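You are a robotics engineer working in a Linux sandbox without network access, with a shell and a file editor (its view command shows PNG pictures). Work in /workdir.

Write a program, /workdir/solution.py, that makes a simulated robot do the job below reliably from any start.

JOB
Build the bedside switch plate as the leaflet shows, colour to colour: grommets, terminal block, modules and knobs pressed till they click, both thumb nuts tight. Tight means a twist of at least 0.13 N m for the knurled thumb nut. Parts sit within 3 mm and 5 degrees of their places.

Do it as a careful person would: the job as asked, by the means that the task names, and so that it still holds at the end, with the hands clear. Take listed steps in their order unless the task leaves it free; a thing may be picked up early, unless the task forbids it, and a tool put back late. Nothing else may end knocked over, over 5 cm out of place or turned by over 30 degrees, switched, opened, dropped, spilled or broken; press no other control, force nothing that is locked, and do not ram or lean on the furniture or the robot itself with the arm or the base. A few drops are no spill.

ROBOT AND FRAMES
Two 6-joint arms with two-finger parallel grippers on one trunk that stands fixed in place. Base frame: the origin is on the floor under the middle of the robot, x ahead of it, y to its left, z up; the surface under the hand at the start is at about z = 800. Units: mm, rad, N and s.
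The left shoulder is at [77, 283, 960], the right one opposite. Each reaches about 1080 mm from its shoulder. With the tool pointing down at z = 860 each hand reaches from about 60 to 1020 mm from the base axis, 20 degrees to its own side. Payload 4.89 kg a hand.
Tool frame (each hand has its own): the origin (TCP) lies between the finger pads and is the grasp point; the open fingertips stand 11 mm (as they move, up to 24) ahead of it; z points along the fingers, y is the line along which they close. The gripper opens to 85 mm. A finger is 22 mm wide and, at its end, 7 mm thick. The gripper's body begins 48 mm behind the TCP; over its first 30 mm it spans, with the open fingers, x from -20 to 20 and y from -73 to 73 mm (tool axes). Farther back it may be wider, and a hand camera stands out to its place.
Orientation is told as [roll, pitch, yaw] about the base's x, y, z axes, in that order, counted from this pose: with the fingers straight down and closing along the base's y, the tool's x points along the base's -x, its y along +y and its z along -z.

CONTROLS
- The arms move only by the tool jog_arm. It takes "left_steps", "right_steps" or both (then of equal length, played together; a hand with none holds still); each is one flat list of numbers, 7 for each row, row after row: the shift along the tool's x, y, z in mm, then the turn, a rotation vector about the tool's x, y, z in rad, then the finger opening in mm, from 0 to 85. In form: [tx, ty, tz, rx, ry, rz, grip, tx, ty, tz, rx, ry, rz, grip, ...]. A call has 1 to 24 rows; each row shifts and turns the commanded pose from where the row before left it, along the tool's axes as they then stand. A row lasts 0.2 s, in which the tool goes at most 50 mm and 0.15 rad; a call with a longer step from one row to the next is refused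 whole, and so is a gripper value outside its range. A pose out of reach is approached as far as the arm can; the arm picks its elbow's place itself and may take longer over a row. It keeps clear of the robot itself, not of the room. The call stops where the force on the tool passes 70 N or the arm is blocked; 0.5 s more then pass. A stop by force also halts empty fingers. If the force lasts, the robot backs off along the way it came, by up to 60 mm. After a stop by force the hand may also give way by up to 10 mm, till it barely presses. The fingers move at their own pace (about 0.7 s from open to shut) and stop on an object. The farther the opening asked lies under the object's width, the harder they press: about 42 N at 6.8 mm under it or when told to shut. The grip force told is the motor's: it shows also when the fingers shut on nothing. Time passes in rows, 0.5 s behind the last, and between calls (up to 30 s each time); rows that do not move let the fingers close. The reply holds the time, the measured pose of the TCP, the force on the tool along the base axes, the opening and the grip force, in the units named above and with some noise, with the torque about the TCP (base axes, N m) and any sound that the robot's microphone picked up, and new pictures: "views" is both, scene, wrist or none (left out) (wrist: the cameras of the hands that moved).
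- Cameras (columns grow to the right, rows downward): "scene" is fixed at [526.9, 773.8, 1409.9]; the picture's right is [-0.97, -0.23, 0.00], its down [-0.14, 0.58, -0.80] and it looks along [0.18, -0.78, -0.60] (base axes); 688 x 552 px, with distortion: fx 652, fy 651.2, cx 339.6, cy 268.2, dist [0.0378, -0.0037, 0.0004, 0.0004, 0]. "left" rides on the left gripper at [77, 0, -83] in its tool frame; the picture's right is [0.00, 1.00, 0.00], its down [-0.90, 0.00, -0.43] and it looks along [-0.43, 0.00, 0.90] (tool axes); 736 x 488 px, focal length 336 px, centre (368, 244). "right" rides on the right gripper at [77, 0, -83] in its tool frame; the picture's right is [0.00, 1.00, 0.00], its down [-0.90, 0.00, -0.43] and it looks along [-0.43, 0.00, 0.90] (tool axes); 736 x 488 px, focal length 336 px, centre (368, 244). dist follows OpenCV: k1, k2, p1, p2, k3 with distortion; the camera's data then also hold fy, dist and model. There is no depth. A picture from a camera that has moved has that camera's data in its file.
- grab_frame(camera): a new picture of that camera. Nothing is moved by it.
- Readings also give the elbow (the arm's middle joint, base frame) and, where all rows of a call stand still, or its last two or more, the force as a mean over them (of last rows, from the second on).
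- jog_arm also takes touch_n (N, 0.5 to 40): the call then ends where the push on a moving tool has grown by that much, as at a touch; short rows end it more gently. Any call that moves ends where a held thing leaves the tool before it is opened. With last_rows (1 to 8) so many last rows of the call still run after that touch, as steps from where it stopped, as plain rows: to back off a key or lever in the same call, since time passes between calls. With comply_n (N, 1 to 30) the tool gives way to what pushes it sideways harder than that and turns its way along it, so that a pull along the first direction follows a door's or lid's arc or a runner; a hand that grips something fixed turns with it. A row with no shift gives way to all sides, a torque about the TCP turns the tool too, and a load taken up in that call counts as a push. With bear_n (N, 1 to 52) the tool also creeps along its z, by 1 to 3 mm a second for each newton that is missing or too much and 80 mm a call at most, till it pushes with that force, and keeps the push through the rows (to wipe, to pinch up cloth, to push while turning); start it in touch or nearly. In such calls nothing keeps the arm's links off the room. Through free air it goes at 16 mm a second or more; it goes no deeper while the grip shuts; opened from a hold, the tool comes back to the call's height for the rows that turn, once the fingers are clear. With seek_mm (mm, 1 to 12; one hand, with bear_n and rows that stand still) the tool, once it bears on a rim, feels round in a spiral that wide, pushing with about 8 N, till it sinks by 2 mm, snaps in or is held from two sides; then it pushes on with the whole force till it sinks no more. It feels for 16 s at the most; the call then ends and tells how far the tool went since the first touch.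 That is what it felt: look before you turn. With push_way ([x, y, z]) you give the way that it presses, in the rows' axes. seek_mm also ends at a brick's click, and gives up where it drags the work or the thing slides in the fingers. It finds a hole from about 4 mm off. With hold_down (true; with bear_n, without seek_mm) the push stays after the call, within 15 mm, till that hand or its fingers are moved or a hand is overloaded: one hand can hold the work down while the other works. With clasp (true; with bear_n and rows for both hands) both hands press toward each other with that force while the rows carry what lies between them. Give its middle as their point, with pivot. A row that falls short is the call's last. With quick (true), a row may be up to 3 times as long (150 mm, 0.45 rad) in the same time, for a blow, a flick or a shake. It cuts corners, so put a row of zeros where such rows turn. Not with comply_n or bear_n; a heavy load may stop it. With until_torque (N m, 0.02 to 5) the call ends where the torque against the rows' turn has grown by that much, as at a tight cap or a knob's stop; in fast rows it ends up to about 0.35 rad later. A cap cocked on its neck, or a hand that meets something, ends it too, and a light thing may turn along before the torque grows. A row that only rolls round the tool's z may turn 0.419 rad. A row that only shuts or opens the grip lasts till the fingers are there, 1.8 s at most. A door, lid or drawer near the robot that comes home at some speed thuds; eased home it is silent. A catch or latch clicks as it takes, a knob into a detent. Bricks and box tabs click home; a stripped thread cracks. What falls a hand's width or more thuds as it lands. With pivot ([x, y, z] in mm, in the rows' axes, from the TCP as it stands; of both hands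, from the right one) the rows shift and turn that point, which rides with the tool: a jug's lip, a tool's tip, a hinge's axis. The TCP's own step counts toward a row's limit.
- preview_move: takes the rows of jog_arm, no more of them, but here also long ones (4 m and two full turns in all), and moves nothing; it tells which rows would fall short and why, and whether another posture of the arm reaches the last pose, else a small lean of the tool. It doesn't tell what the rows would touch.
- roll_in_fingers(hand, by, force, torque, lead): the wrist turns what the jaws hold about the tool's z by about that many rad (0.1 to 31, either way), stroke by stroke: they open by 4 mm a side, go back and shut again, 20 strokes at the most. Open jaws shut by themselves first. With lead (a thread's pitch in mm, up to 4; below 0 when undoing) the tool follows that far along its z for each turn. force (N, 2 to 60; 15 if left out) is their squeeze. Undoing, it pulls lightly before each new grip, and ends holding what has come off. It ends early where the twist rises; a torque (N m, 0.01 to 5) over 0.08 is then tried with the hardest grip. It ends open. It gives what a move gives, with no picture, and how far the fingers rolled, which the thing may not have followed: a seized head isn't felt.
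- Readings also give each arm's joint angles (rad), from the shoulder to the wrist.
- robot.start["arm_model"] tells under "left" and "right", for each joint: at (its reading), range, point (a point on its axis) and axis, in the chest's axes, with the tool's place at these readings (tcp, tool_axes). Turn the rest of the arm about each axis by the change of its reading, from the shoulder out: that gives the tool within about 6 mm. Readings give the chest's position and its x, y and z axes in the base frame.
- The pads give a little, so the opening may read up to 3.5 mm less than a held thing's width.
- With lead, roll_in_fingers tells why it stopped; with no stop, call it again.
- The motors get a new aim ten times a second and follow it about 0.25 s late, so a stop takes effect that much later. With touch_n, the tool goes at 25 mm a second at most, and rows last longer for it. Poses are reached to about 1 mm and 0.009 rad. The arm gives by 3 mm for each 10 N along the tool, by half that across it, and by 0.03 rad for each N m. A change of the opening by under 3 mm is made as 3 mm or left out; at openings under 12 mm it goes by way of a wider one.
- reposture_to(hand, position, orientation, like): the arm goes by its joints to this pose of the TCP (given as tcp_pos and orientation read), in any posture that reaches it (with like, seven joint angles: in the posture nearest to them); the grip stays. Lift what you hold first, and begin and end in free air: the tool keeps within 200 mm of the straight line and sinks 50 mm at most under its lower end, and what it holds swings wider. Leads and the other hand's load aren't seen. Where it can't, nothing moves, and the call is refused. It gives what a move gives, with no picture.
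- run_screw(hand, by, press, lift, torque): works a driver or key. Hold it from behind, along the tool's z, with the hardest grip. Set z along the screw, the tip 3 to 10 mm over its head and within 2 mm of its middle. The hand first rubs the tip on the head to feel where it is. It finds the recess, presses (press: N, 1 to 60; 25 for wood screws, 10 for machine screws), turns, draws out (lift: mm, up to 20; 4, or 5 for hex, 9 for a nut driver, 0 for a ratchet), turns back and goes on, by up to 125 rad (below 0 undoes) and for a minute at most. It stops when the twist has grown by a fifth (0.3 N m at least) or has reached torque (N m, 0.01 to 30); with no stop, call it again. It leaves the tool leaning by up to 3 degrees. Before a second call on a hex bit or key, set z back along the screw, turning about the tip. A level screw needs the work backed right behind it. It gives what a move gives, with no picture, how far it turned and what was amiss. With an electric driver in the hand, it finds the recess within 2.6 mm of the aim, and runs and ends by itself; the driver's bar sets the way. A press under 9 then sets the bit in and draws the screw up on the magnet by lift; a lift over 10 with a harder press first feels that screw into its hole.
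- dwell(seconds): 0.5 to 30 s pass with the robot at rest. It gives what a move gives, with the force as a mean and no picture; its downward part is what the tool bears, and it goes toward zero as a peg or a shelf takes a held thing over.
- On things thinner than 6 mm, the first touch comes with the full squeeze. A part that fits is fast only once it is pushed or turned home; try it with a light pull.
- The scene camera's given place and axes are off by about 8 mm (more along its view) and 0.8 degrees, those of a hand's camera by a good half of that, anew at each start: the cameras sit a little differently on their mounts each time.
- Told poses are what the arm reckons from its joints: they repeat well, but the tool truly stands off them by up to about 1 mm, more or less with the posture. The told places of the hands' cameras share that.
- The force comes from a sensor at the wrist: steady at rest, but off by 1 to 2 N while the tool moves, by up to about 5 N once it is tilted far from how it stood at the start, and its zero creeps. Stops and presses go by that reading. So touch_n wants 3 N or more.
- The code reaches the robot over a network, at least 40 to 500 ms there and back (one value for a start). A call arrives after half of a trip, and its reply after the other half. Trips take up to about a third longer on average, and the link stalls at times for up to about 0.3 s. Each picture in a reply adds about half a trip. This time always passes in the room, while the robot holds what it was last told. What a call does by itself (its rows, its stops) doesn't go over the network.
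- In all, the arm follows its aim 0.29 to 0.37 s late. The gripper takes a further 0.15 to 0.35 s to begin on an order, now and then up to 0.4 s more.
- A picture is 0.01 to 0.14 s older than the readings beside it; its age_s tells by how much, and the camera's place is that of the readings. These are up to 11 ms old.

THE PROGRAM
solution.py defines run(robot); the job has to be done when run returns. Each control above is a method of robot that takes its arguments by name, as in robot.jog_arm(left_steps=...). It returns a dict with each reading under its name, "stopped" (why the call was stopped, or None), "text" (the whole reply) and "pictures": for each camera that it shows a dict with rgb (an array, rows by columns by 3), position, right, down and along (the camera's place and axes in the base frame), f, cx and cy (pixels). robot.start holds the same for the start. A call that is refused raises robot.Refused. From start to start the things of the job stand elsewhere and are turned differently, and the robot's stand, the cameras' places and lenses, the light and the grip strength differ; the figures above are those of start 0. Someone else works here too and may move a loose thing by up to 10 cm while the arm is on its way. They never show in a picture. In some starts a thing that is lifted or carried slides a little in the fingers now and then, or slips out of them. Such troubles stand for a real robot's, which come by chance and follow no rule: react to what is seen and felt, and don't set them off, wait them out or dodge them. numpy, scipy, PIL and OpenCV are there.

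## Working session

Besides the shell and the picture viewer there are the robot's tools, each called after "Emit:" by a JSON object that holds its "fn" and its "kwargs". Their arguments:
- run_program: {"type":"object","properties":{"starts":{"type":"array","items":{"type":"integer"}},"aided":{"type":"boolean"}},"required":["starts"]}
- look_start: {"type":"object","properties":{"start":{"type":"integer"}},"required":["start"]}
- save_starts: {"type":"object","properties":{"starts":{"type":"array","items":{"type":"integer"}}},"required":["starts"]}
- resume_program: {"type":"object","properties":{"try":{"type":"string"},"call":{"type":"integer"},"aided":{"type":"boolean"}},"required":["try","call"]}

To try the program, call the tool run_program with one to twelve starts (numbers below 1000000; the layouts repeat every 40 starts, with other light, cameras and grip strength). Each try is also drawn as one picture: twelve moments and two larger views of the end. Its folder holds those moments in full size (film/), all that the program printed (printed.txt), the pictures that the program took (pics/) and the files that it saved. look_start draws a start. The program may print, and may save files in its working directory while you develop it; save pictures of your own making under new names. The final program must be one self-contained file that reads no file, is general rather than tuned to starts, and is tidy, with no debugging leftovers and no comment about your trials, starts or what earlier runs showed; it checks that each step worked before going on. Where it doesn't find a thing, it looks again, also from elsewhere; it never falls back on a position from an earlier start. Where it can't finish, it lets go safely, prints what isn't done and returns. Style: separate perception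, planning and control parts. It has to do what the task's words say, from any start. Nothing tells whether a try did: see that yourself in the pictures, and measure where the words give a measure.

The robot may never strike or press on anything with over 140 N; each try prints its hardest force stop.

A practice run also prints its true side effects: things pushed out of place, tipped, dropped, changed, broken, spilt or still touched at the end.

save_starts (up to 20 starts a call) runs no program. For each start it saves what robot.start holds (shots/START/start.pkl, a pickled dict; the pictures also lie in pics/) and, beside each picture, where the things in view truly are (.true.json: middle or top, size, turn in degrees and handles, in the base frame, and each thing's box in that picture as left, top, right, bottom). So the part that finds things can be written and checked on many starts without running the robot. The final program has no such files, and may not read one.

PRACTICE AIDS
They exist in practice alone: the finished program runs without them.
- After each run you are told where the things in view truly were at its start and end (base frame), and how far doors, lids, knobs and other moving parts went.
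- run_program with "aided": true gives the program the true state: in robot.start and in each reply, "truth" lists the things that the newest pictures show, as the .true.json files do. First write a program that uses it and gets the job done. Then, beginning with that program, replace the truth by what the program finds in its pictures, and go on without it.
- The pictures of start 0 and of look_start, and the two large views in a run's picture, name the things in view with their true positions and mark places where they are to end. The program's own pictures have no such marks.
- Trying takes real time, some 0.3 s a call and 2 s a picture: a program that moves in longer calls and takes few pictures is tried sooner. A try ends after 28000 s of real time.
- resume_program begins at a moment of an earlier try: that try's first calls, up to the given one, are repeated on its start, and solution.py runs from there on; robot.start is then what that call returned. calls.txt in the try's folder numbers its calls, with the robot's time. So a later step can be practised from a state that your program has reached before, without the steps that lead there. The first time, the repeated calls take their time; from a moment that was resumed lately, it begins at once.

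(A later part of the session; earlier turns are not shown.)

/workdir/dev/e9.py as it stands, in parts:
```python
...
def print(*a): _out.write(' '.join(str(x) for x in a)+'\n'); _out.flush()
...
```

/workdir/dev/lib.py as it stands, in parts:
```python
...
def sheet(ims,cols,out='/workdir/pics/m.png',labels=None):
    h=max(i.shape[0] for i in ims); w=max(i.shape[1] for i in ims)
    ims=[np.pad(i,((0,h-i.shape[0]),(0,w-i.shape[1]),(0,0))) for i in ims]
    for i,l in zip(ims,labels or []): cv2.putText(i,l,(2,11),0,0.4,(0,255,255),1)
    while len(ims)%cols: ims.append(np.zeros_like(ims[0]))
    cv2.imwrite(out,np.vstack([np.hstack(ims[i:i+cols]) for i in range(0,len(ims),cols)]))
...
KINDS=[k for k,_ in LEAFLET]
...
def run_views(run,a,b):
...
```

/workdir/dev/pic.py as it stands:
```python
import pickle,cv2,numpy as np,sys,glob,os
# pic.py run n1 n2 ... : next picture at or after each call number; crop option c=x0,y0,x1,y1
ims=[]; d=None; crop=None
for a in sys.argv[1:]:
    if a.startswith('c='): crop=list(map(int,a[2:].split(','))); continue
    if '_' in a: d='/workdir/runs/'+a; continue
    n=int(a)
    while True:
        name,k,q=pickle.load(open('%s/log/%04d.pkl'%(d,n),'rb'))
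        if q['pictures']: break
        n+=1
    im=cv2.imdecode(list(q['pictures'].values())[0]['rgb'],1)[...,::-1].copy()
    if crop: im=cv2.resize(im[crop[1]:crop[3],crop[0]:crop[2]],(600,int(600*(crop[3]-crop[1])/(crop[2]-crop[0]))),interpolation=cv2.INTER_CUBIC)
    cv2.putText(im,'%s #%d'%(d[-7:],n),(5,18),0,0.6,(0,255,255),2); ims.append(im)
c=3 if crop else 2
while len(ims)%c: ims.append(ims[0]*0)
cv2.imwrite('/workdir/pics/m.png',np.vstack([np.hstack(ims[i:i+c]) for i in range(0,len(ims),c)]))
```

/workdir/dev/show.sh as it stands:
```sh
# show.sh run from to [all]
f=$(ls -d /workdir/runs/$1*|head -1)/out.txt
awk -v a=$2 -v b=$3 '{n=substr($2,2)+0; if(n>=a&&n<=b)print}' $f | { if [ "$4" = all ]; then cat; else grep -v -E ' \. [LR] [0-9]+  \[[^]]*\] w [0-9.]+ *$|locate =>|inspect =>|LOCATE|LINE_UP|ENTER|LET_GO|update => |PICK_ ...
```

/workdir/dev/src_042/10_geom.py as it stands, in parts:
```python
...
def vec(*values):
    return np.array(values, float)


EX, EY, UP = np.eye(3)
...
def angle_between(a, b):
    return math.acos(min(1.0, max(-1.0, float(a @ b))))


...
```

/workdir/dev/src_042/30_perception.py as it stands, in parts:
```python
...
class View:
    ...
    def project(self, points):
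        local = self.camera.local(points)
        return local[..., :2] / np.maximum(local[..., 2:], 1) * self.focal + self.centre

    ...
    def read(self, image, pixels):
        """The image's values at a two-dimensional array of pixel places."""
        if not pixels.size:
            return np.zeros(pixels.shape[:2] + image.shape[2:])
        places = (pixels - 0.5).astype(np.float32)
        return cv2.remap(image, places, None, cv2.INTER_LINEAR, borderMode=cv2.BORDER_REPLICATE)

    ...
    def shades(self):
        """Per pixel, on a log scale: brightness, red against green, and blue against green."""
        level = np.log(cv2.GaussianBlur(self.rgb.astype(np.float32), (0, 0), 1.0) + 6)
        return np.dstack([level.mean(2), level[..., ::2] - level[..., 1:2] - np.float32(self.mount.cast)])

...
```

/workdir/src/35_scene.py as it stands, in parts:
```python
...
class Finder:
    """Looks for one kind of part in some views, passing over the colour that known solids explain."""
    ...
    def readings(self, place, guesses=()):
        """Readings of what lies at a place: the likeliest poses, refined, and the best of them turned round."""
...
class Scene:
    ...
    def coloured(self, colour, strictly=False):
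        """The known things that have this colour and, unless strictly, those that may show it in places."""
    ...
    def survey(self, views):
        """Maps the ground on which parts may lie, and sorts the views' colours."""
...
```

```bash
cd /workdir && cat src/60_job.py
```

```text
# ======================================================================================
# The job
# ======================================================================================

PRESS, HARD_PRESS = 32, 45          # N, to make a part click
NUT_TORQUES = 0.2, 0.2, 0.2, 0.16   # N m, run after run; the last is for a grip that slips before the others
ATTEMPTS = 16                       # carries and other tries for one part


class Job:
    def __init__(self, robot):
        chest = vec(*robot.start["chest position"])
        self.kinematics = {name: Kinematics(robot.start["arm_model"][name], chest) for name in ("left", "right")}
        self.arms = {name: Arm(robot, name) for name in self.kinematics}
        self.arm = self.arms["left"]
        self.refusal = robot.Refused
        self.floors = {}                        # the height of the box's floor as each arm reckons it
        self.pops_seen_to = 0
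        self.scene = self.planner = self.carry = self.clue = None

    # ---- Moving and looking

    def travel(self, goal):
        """Takes the hand, and more gently what it holds, over everything to a pose."""
        arm, step = self.arm, 25 if self.arm.held_width else 45
        if self.planner:
            load = self.carry.grip.local(self.carry.kind.corners) if arm.held_width else np.zeros((0, 3))
            way = self.planner.route(arm.name, arm.aim, goal, (arm.width, arm.opening), load)
        else:
            way = self.kinematics[arm.name].path(Pose(arm.aim.R, (*arm.aim.p[:2], goal.p[2])), goal)
        if norm(way[0].p - arm.aim.p) > 6:
            arm.follow(way[:1], step)
        if norm(way[-1].p - goal.p) > 6:
            arm.follow(way, step)
            way = []
        arm.follow(way + [goal], step)
        arm.idle = arm.force[2]
        if norm(arm.tool.p - goal.p) > 8:
            raise Trouble("the hand fell short of its goal")

    def park(self):
        self.travel(self.kinematics[self.arm.name].park)

    def use(self, name):
        """Makes this arm the working one; the other waits in its park."""
        if name != self.arm.name:
            self.park()
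            self.arm = self.arms[name]
            if self.scene:
                self.scene.box.p[2] = self.floors.get(name, self.scene.box.p[2])

    def arm_for(self, place):
        """The working arm, unless the place is well on the other's side."""
        side = self.kinematics[self.arm.name].side
        return self.arm.name if place[1] * side > -40 else next(name for name in self.arms if name != self.arm.name)

    def look_at(self, target, distance, count, **manner):
        views = []
        for tool in self.planner.viewpoints(self.arm.name, self.arm.tool, target, distance, count, **manner):
            self.arm.opening = 85
            self.travel(tool)
            views.append(self.arm.look())
        return views

    # ---- Getting to know the work place

    def find_box(self):
        found = []
        for name, y in (("left", 190), ("right", -190), ("left", 330), ("right", -330)):
            self.use(name)
            for x in (640, 800):
                self.travel(Pose(tool_axes(-UP, -np.sign(y) * math.pi / 2), (x, y, 1130)))
                found.append(spot_box(self.arm.look()))
            share, box = max(found, key=lambda pair: pair[0])
            if share > 0.4:
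                return box
        raise Trouble("the back box was not found")

    def calibrate_camera(self):
        views = []
        for distance in (215, 250):
            views += self.look_at(self.scene.box.place(UP * 30), distance, 5, slant=0.75, apart=1.4)
            share, box = calibrate(self.arm.mount, views, self.scene.box)
            if share > 0.45:
                self.scene.box, self.scene.board, self.floors[self.arm.name] = box, Pose(box.R, box.p), box.p[2]
                return
        raise Trouble("the back box was not made out from close by")

    def sweep(self, name, rows):
        """Pictures from above of one arm's half of the table, at these distances from the box."""
        self.use(name)
        side, views = self.kinematics[name].side, []
        columns = np.linspace(self.scene.box.p[1] + 50 * side, self.scene.box.p[1] + 340 * side - 30, 3)
        for y, order in zip(columns, (1, -1, 1)):
            for x in rows[::order]:
                target = vec(self.scene.box.p[0] + x, y, self.scene.box.p[2] + BOARD + 55)
                views += self.look_at(target, 240, 1, slant=0.25)
        return views

    def prepare(self):
        for self.arm in (self.arms["right"], self.arms["left"]):
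            self.park()
        self.scene = Scene(self.find_box())
        self.planner = Planner(self.scene, self.kinematics)
        views = []
        for name in self.arms:
            self.use(name)
            self.calibrate_camera()
            views += self.sweep(name, (-90, 60))
        weight = belief((2, 2, 0.2), (0.001, 0.001, 0.005))
        self.scene.board = fit(WORK_BOARD, self.scene.box, weight, views, self.scene.solids())
        self.scene.update(views)

    # ---- Finding parts

    def searches(self, kind):
        """Looks ever wider for a missing part, first where it was last known to be. Pauses after each look."""
        scene, clue = self.scene, self.clue
        if clue is not None:
            self.use(self.arm_for(clue))
            target = vec(*clue[:2], scene.fixed().top(clue[None])[0] + 30)
            for distance in (210, 300):
                views = self.look_at(target, distance, 3, slant=0.5, apart=0.9)
                yield scene.update(views, on_box=kind if scene.over_box(clue, 40) else None)
        for rows in ((-70, 80), (-290, -170), (-130, 20, 130)):
            for name in sorted(self.arms, key=lambda name: name != self.arm.name):
                yield scene.update(self.sweep(name, rows))
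            yield scene.update(self.look_at(scene.box.place(UP * 40), 200, 4, slant=0.4), on_box=kind)

    def inspect(self, sighting):
        """Looks at a part from close by. Returns what it then proves to be, or None if it is gone."""
        kind = sighting.kind
        for _ in range(3):
            self.clue = place = sighting.middle
            views = self.look_at(place + UP * 15, 220 if kind.long else 165, 2)
            self.scene.update(views, doubted=sighting)
            sighting = self.scene.nearest(kind, place)
            if sighting and kind.hole and norm(sighting.middle - place) < 25 and abs(sighting.pose.z[2]) < 0.9:
                views += self.look_at(place + UP * 10, 165, 1, slant=0.95, axis=sighting.pose.z)
                self.scene.update(views, doubted=sighting)
                sighting = self.scene.nearest(kind, place)
            if not sighting or norm(sighting.middle - place) > 140:
                return None
            if norm(sighting.middle - place) < 25:
                return sighting
        return None

    def locate(self, kind, seat, least_score):
        """Finds a part of this kind and looks at it closely. Returns None if it is nowhere to be seen."""
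        for _ in itertools.chain([None], self.searches(kind)):
            for _ in range(3):
                sighting = self.scene.nearest(kind, self.scene.box.place(seat) if self.clue is None else self.clue)
                if not sighting:
                    break
                carry = self.planner.plan(sighting, seat, self.arm.name)
                self.use(carry.arm if carry else self.arm_for(sighting.middle))
                sighting = self.inspect(sighting)
                if sighting and sighting.score > least_score:
                    return sighting
                if sighting:
                    self.scene.loose.remove(sighting)
        return None

    # ---- Handling parts

    def pick_up(self, carry):
        self.use(carry.arm)
        arm, sighting, shape = self.arm, carry.sighting, carry.kind.shape
        arm.opening = carry.opening
        self.travel((sighting.pose @ carry.grip).shifted(carry.away * HOVER))
        pose, share = track(shape, sighting.pose, belief((0.7, 0.7, 0.15), (0.002, 0.002, 0.02)),
                            belief((8, 8, 0.3), (0.004, 0.004, 0.2)), [arm.look()], self.scene.fixed())
        if share < 0.17 or norm(pose.place(shape.middle) - sighting.middle) > 4:
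            raise Trouble("the part is no longer where it was")
        sighting.pose = pose
        tool = pose @ carry.grip
        if arm.feel(tool.shifted(carry.away * 1.5), 5, 6):
            raise Trouble("a finger came down on something")
        if arm.settle(tool):
            arm.rise(1)
        if not arm.take(carry.width):
            arm.set_fingers(carry.opening)
            raise Trouble("the fingers missed the part")
        grip = pose.inverse() @ arm.tool
        across = carry.grip.R[:, 1]
        carry.grip = Pose(carry.grip.R, grip.p + across * (across @ (carry.grip.p - grip.p)))
        self.carry = carry
        self.scene.loose.remove(sighting)
        if arm.feel(tool.shifted(carry.away * 8), 4, 12) or arm.force[2] < arm.idle - 3.5:
            arm.feel(tool)
            self.let_go(carry.opening)
            raise Trouble("the part is stuck")

    def let_go(self, opening):
        """Opens the fingers and lifts them clear, working them loose if the work clings to them."""
        arm = self.arm
        arm.set_fingers(opening)
        tip = arm.tool.place(UP * tip_length(opening))
        over_box = self.scene.over_box(tip, 20)
        height = max(25, self.scene.box.p[2] + (OVER_BOX if over_box else OVER_PARTS) - tip[2])
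        if over_box:
            arm.rise(7)
            height -= 7
            for _ in range(6):
                if opening and arm.squeeze > 0.7:
                    arm.set_fingers(arm.opening + 5)
                elif arm.force[2] < arm.idle - 3:
                    arm.wriggle()
        arm.rise(height)

    def put_down(self, carry):
        arm, tool = self.arm, carry.goal @ carry.grip
        self.travel(tool.shifted(UP * 45))
        if arm.feel(tool.shifted(UP * 9), 5):
            self.planner.taken += drum(30, (-30, 30)).at(Pose(None, carry.goal.place(carry.kind.shape.middle)))
            raise Trouble("the clearing is taken")
        arm.feel(tool.shifted(-UP * 8), 2, 4)
        pose = carry.overturned or self.scene.settled(carry.kind, arm.tool @ carry.grip.inverse())
        if carry.overturned:
            arm.follow(carry.swing(arm.tool), 6, touch_n=30)
        self.let_go(carry.width + 16)
        self.scene.loose.append(Sighting(carry.kind, pose, 1, 1, 1))
        self.clue = pose.p

    def set_aside(self):
        """Puts the held part down in a clearing, on whichever face is the easiest."""
        arm, carry = self.arm, self.carry
        carry.sighting = Sighting(carry.kind, arm.tool @ carry.grip.inverse())
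        carry.face, carry.overturned = carry.kind.nearest_face(carry.sighting.pose.R[2]), None
        for carry.goal in (goal for goals in self.planner.layings(carry) for goal in itertools.islice(goals, 1)):
            try:
                return self.put_down(carry)
            except Trouble:
                if not arm.held_width:
                    raise
        arm.feel(arm.tool.shifted(-UP * 200), 4)
        return self.let_go(carry.width + 8)

    def slide(self, sighting):
        """Draws a part that the fingers cannot take to a handier place, with a fingertip on its top."""
        plan = self.planner.slide(sighting, self.arm.name)
        if not plan:
            raise Trouble(f"the {sighting.kind.name} is out of reach")
        name, tool, shift = plan
        self.planner.slides.append((sighting.middle, shift))
        self.use(name)
        self.arm.opening = 0
        self.travel(tool.shifted(UP * 15))
        if self.arm.feel(tool.shifted(-UP * 9)):
            self.arm.bear(6)
            self.arm.bear(6, shift)
            sighting.pose = sighting.pose.shifted(0.8 * shift)
        self.let_go(0)

    # ---- Fitting parts

    def line_up(self, carry, place):
        """Sees how the held part lies to its place, and brings it straight over it. Returns that place."""
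        arm, shape = self.arm, carry.kind.shape
        view = arm.look()
        part = in_hand(shape, view.tool @ carry.grip.inverse(), view, self.scene.fixed())
        carry.grip = part.inverse() @ view.tool
        goal = self.scene.holder(carry.kind, [view], shape.solids.at(part).grown(1)) @ place
        if not self.planner.seats(carry, goal, -3):
            raise Trouble("the part has shifted too far in the fingers")
        arm.settle(goal.shifted(UP * (part.p[2] - goal.p[2])) @ carry.grip)
        return goal

    def height_over(self, goal):
        return (self.arm.tool @ self.carry.grip.inverse()).p[2] - goal.p[2]

    def enter(self, carry, goal, seek):
        """Lowers the held part into its place, feeling round so far for it. Returns whether it went in."""
        arm, inside = self.arm, carry.kind.rest + 2.3
        below = goal.shifted(-UP * 4) @ carry.grip
        arm.feel(below)
        for options in [{}, {"seek_mm": seek}] if seek else [{}]:
            height = self.height_over(goal)
            if height > inside and arm.held_width:
                arm.bear(10, **options)
                if inside < self.height_over(goal) < height - 2:
                    arm.feel(arm.tool.shifted(-UP * (self.height_over(goal) + 4)))
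        return self.height_over(goal) < inside

    def insert(self, carry):
        """Brings the held part to its place, presses it home and lets go. Returns whether it clicked."""
        arm, kind, clicks = self.arm, carry.kind, self.arm.clicks
        place = self.scene.box.inverse() @ carry.goal
        high, low = OVER_BOX - place.p[2], kind.entry + 5
        self.travel(carry.goal.shifted(UP * high) @ carry.grip)
        goal = self.line_up(carry, place)
        if arm.feel(goal.shifted(UP * low) @ carry.grip, 5, 6):
            arm.rise(6)
        for seek in (0, 3, 4, 4):
            goal = self.line_up(carry, place)
            if self.enter(carry, goal, seek) or arm.clicks > clicks:
                break
            arm.rise(max(5, low - self.height_over(goal)), 5)
        else:
            raise Trouble("the part did not go in")
        arm.held_width = None
        for force in (PRESS, HARD_PRESS) if kind.clicks else [8]:
            if arm.clicks == clicks:
                arm.bear(force)
        self.let_go(carry.width + 4)
        return kind.clicks and arm.clicks > clicks

    def see_seated(self, kind, seat):
        """Looks at a part that is in or just over its place. Returns it, in the box's frame, or None."""
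        top = self.scene.box.place(seat + UP * (kind.shape.high[2] + kind.rest + 3))
        self.use(self.arm_for(top))
        return self.scene.seated(kind, seat, self.look_at(top, 200 if kind.long else 160, 2))

    def press_from_above(self, kind, pose, seat):
        """Presses on a part with the shut fingertips. Returns whether it clicked, and whether it felt home."""
        top = UP * kind.shape.high[2]
        name, tool = self.planner.approach(self.scene.box.place(pose.place(top)), 0, self.arm.name)
        if not name:
            return False, False
        self.use(name)
        arm = self.arm
        arm.opening, clicks = 0, arm.clicks
        self.travel(tool.shifted(UP * 15))
        touched = arm.feel(tool.shifted(-UP * (pose.p[2] - seat[2] + 6)))
        if touched:
            arm.bear(HARD_PRESS if kind.clicks else 10)
        height = arm.tool.p[2] - tool.p[2] + pose.p[2] - seat[2]
        self.let_go(0)
        return arm.clicks > clicks, touched and abs(height) < 3

    def tighten(self, seat, height):
        """Runs down a nut that sits so high over its seat. Returns whether it became tight."""
        name, tool = self.planner.approach(self.scene.box.place(seat + UP * NUT.sunk), 29, self.arm.name)
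        if not name:
            raise Trouble("the nut is out of reach")
        if name != self.arm.name:
            self.use(name)
            name, tool = self.planner.approach(self.scene.box.place(seat + UP * NUT.sunk), 29, name)
        arm = self.arm
        arm.opening = 30
        self.travel(tool.shifted(UP * 15))
        if arm.feel(tool.shifted(UP * max(height, 0))):
            raise Trouble("a finger came down on the nut")
        tight = False
        for torque in NUT_TORQUES:
            arm.settle(Pose(tool.R, (*tool.p[:2], max(arm.tool.p[2], tool.p[2]))))
            tight = arm.screw(31, torque)
            if tight:
                break
            arm.follow(self.kinematics[name].path(arm.tool, Pose(tool.R, arm.tool.p)))
        self.let_go(30)
        return tight

    def secure(self, kind, seat):
        """Checks a part that was let go over its place, and makes it fast. Returns whether it is."""
        fast = not kind.clicks and kind is not NUT
        for _ in range(3):
            sighting = self.see_seated(kind, seat)
            if not sighting:
                return False
            pose, height = sighting.pose, sighting.pose.p[2] - seat[2]
            if fast and height < 2 and pose.z[2] > 0.997:
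                return True
            if kind is NUT:
                fast = self.tighten(seat, height)
            else:
                clicked, fast = self.press_from_above(kind, pose, seat)
                if clicked:
                    return True
        self.scene.loose.append(Sighting(kind, self.scene.box @ pose, 1, 1, 1))
        return False

    def recover(self):
        """After a trouble: gets the hand empty and clear, and notes where to look."""
        arm = self.arm
        self.clue = self.clue if self.carry is None else arm.tool.place(UP * 20)
        try:
            if arm.held_width:
                self.set_aside()
            else:
                self.let_go(max(arm.opening, self.carry.width + 4 if self.carry else 0))
        except (Trouble, self.refusal):
            self.clue = arm.tool.place(UP * 20)

    def fit_part(self, kind, seat, over_place=False):
        """One step of the leaflet, for a part that may be over its place already. Returns whether it is done."""
        self.clue, lost = self.scene.box.place(seat) if over_place else None, False
        for _ in range(ATTEMPTS):
            self.carry = None
            try:
                if over_place and self.secure(kind, seat):
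                    return True
                over_place = False
                sighting = self.locate(kind, seat, 0 if lost else 0.8 if kind.long else 0.66)
                if not sighting and lost:
                    break
                if not sighting:
                    over_place = lost = True
                    continue
                carry = self.planner.plan(sighting, seat, self.arm.name)
                if not carry:
                    self.slide(sighting)
                    continue
                self.planner.failed.append(sighting.pose @ carry.grip)
                self.pick_up(carry)
                self.planner.failed.pop()
                if not carry.final:
                    self.put_down(carry)
                elif self.insert(carry):
                    return True
                else:
                    self.clue, over_place = self.scene.box.place(seat), True
            except (Trouble, self.refusal):
                if self.carry and not self.arm.held_width:
                    over_place = norm((self.arm.tool.p - self.scene.box.place(seat))[:2]) < 30
                self.recover()
        return False

    def go_over(self, views=()):
        """Presses home again the uncovered parts that click in, except those that the views show to be home.

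        Returns whether all are.
        """
        steps = self.scene.fitted
        for step in itertools.takewhile(lambda step: step[0].clicks, reversed(steps)):
            kind, seat = step
            self.scene.fitted = [other for other in steps if other is not step]
            sighting = self.scene.seated(kind, seat, views) if views else None
            home = sighting and sighting.pose.p[2] < seat[2] + kind.rest / 2
            if not home and not self.fit_part(kind, seat, over_place=True):
                return False
            self.scene.fitted = steps
        return True

    def fasten_again(self):
        """Goes over the work as long as parts are heard to pop out. Returns whether all hold."""
        for _ in range(4):
            pops = sum(arm.pops for arm in self.arms.values())
            if pops == self.pops_seen_to:
                return True
            self.pops_seen_to = pops
            if not self.scene.fitted[-1][0].clicks:
                print("A covered part was heard to come loose.")
            if not self.go_over():
                break
        return False

    def build(self):
        self.prepare()
        for step in LEAFLET:
            if not self.fit_part(*step):
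                return
            self.scene.fitted.append(step)
            if not self.fasten_again():
                return
        self.go_over(self.look_at(self.scene.box.place(UP * (STUD_TOP + 18)), 160, 2))

    def withdraw(self):
        """Leaves the hand empty and clear of the work."""
        try:
            if self.arm.held_width:
                self.recover()
            self.park()
        except (Trouble, self.refusal) as trouble:
            print("The hand is not back in its park:", trouble)

    def run(self):
        try:
            self.build()
        except Exception as error:
            print("Stopped:", error)
        self.withdraw()
        done = self.scene.fitted if self.scene else []
        left = [step[0].name for step in LEAFLET if not any(step is other for other in done)]
        print("Not done: " + ", ".join(left) if left else "The switch plate is built.")


def run(robot):
    Job(robot).run()
```

```bash
cd /workdir && bash dev/show.sh 045_start23020 320 345 all | cut -c1-220; python3 dev/pic.py 045_start23020 336 338 427 429
```

```text
 650.5 #320 sweep => [6 views] 
 650.5 #320 update => None (3.8s)
 650.5 #320 faceplate [875. 265. 824.] sc 1.05 e 0.59 f 0.76 tilt 1 ( 0) d [-0.3 -0.2 -0.1] 
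 650.5 #320 red dimmer [896. 16. 824.] sc 0.96 e 0.50 f 0.86 tilt 90 ( 90) d [-0.5 0.5 0.4] 
 650.5 #320 blue dimmer [ 846. -171. 823.] sc 1.01 e 0.53 f 0.88 tilt 90 ( 90) d [-1.5 0.3 -0.6] 
 650.5 #320 charger [ 800. -123. 823.] sc 0.94 e 0.54 f 0.90 tilt 90 ( 90) d [-1.7 -0. -0.6] 
 650.5 #320 missing ['rocker switch']
 650.5 #320 SWEEP right (-70, 80)
 660.4 #321 . L 24 [400.1, 473.0, 1124.4] w 85.2 
 661.4 #322 . L 1 [381.0, 479.0, 1128.6] w 85.2 
 665.8 #323 . R 16 [741.6, -8.2, 1001.9] w 84.8 
 671.2 #325 . R 20 [869.6, -22.4, 1000.8] w 85.2 
 673.6 #327 . R 5 [879.4, -158.7, 1001.8] w 84.8 F [-1.8 -1. 2. ] 
 676.0 #329 . R 5 [728.6, -158.1, 1002.6] w 84.8 F [-1.7 -1.2 1.9] 
 678.3 #331 . R 5 [729.3, -317.9, 1003.3] w 85.2 F [-1.7 -0.9 1.6] 
 680.5 #333 . R 5 [879.2, -317.9, 1002.0] w 84.8 F [-1.9 -1.2 1.5] 
 680.5 #334 sweep => [6 views] 
 680.5 #334 update => None (4.4s)
 680.5 #334 red dimmer [897. 15. 824.] sc 1.04 e 0.58 f 0.84 tilt 90 ( 90) d [-0.4 -0.1 -0.4] 
 680.5 #334 blue dimmer [ 847. -171. 825.] sc 1.00 e 0.56 f 0.80 tilt 90 ( 90) d [-0.3 -0.5 0.5] 
 680.5 #334 charger [ 802. -124. 824.] sc 0.80 e 0.53 f 0.63 tilt 90 ( 90) d [-0.3 -0.9 -0. ] 
 680.5 #334 blue knob [ 774. -297. 820.] sc 1.11 e 0.70 f 0.65 tilt 0 ( 0) d [-0.3 -1.3 0.5] 
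 680.5 #334 thumb nut [ 941. -213. 819.] sc 1.07 e 0.64 f 0.68 tilt 0 ( 0) d [-0.5 -0.9 -0.1] 
 680.5 #334 thumb nut [ 748. -172. 819.] sc 1.02 e 0.63 f 0.60 tilt 0 ( 0) d [ 0.1 -1.2 0.4] 
 680.5 #334 red knob [ 707. -299. 821.] sc 0.93 e 0.65 f 0.38 tilt 0 ( 0) d [-0. -1.2 1. ] 
 680.5 #334 rocker switch [ 876. -333. 819.] sc 0.60 e 0.39 f 0.56 tilt 77 ( 75) d [ 0.3 -1.4 1.3] 
 680.5 #334 plan => Carry(right rocker switch lean 15 w 31/47 -> [ 725. -119. 824.] lean 50 grip [ 9.1 13.4 15.7]) (1.1s)
 680.5 #334 INSPECT rocker switch [ 876. -333. 819.] sc 0.60 e 0.39 f 0.56 tilt 77 ( 75) d [ 0.3 -1.4 1.3] 
 688.1 #335 . R 4 [871.0, -330.2, 900.3] w 84.8 
 692.3 #337 . R 15 [879.3, -327.4, 900.7] w 84.8 
 692.3 #338 update => None (4.1s)
 692.3 #338 missing ['rocker switch']
 699.8 #339 . R 10 [783.4, 49.7, 968.2] w 84.8 
 704.0 #341 . R 15 [791.8, 58.7, 969.2] w 85.2 F [-2. -1.5 1.8] 
 710.1 #343 . R 24 [794.5, 39.4, 968.3] w 85.2 
 714.3 #344 . R 17 [795.7, 24.7, 969.7] w 85.2 
```

View /workdir/pics/m.png

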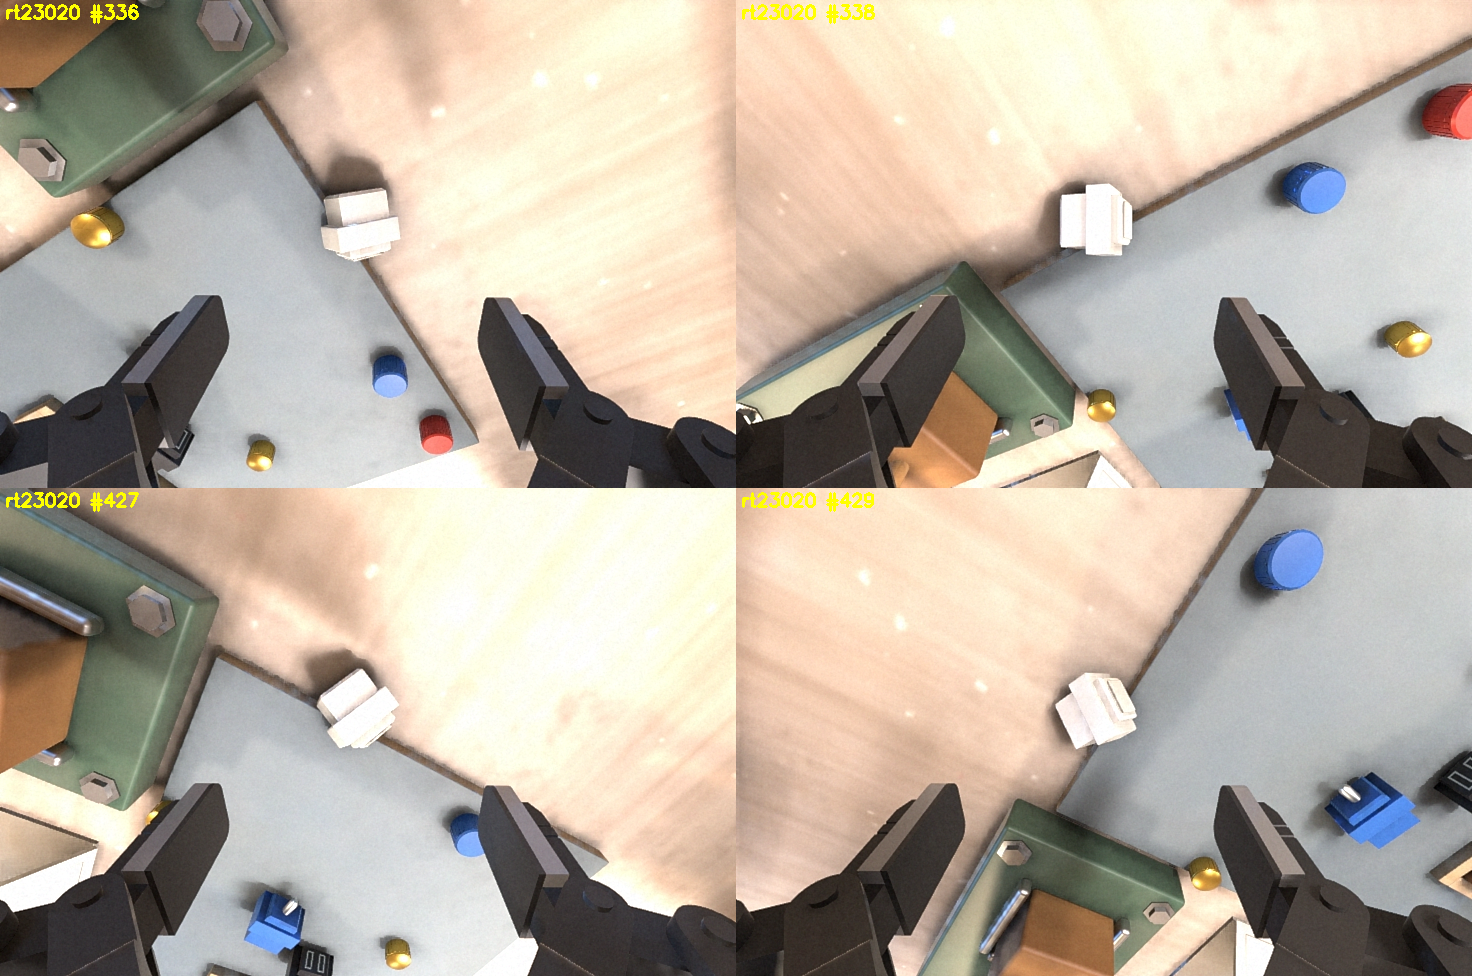

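```bash
cd /workdir && export OMP_NUM_THREADS=1 && cat > /tmp/h1.py <<'E'
exec(open('/workdir/dev/lib.py').read())
ims=[]
for a,b in ((335,338),(426,429)):
    sc,V=run_views('045_start23020',a,b)
    sc.loose=[s for s in sc.loose if s.kind.name!='rocker switch']
    sc.survey(V)
    kind=[k for k in KINDS if k.name=='rocker switch'][0]
    f=Finder(sc,kind,V,sc.coloured('white'))
    print('cast',V[0].mount.cast)
    for s in f.readings(vec(876,-333,819)): print('  ',s.middle,'tilt %.0f'%math.degrees(angle_between(s.pose.z,UP)),'sc %.2f e %.2f f %.2f'%(s.score,s.edges,s.fill))
    for v in V:
        ims.append(np.hstack([v.rgb[120:320,250:480,::-1],np.dstack([v.colours['white']]*3)[120:320,250:480]]))
        c=v.project(vec(876,-333,822)).astype(int); sh=v.shades()
        print(v.i,v.rgb[c[1],c[0]],sh[c[1],c[0]], 'table',v.rgb[c[1]-80,c[0]+80],sh[c[1]-80,c[0]+80])
sheet(ims,2)
E
python3 /tmp/h1.py
```

```text
cast [-0.01 -0.  ]
   [ 865.92 -341.6   814.26] tilt 0 sc 0.30 e 0.19 f 0.19
   [ 865.28 -342.93  815.97] tilt 0 sc 0.28 e 0.16 f 0.18
   [ 867.4  -345.68  815.41] tilt 0 sc 0.25 e 0.12 f 0.18
   [ 867.37 -344.97  815.59] tilt 0 sc 0.28 e 0.14 f 0.18
336 [250 249 252] [5.5  0.01 0.01] table [255 243 218] [ 5.49  0.06 -0.1 ]
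338 [255 255 255] [5.56 0.01 0.  ] table [253 230 205] [ 5.46  0.1  -0.11]
cast [-0.01 -0.  ]
   [ 863.07 -341.31  835.85] tilt 69 sc 0.24 e 0.15 f 0.35
   [ 864.14 -341.    830.84] tilt 45 sc 0.22 e 0.12 f 0.34
   [ 863.27 -343.85  832.54] tilt 67 sc 0.22 e 0.13 f 0.35
   [ 866.99 -344.65  831.04] tilt 92 sc 0.21 e 0.15 f 0.31
427 [253 254 253] [5.56 0.01 0.  ] table [255 255 243] [ 5.55  0.01 -0.04]
429 [255 249 250] [5.55 0.03 0.  ] table [159 162 162] [ 5.12 -0.    0.01]
```

View /workdir/pics/m.png

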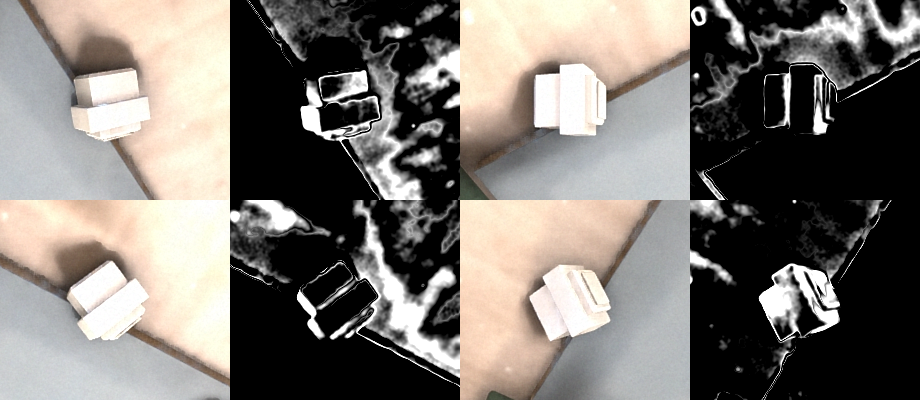

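```bash
cd /workdir && cat dev/bench.sh && cat dev/bench.py && ls cases | wc -l && ls cases | sed 's/.*_//' | sort | uniq -c | sort -rn | head -20
```

```text
cd /workdir; python3 dev/bench.py "$1" 0 2 $2 > /tmp/a.txt 2>&1 & python3 dev/bench.py "$1" 1 2 $2 > /tmp/b.txt 2>&1; wait; cat /tmp/a.txt /tmp/b.txt | sort | sed -E 's/ +/ /g'
exec(open('/workdir/dev/lib.py').read())
if os.path.exists('/tmp/patch.py'): exec(open('/tmp/patch.py').read())
pat,k,n=sys.argv[1],int(sys.argv[2]),int(sys.argv[3]); ok=0; tot=0; t0=time.time(); errs=[]; verbose=len(sys.argv)>4
for f in sorted(glob.glob('/workdir/cases/*%s*.pk'%pat))[k::n]:
    sc,kind,V,t=case(f); sc.survey(V)
    R=Finder(sc,kind,V,sc.coloured(kind.colour)).readings(vec(*t['centre'])+(2,-1,1)); s=best_of(R); tot+=1
    if not s: print(f[15:],'NONE'); continue
    good=lambda s: norm(s.middle-t['centre'])<3 and abs(math.degrees(angle_between(s.pose.z,UP))-t['tilt'])<8
    rival=max([r.score for r in R if good(r)!=good(s) and (not good(s) or abs(math.degrees(angle_between(r.pose.z,UP))-t['tilt'])>20)],default=0)
    if good(s) and s.sure: ok+=1; errs.append(s.middle-t['centre'])
    if not good(s) or not s.sure or s.score-rival<0.05 or verbose: print(f[15:-3],len(V),versus(s,[t]),'rival %.2f'%rival,'' if s.sure else 'UNSURE')
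print('zz ok %d of %d, %.1f s each'%(ok,tot,(time.time()-t0)/max(tot,1)),np.mean(errs,0),np.std(errs,0))
211
     39 thumbnut.pk
     26 reddimmer.pk
     26 charger.pk
     24 rockerswitch.pk
     24 bluedimmer.pk
     23 grommet.pk
     11 redknob.pk
     11 blueknob.pk
      9 terminalblock.pk
      9 gridframe.pk
      9 faceplate.pk
```

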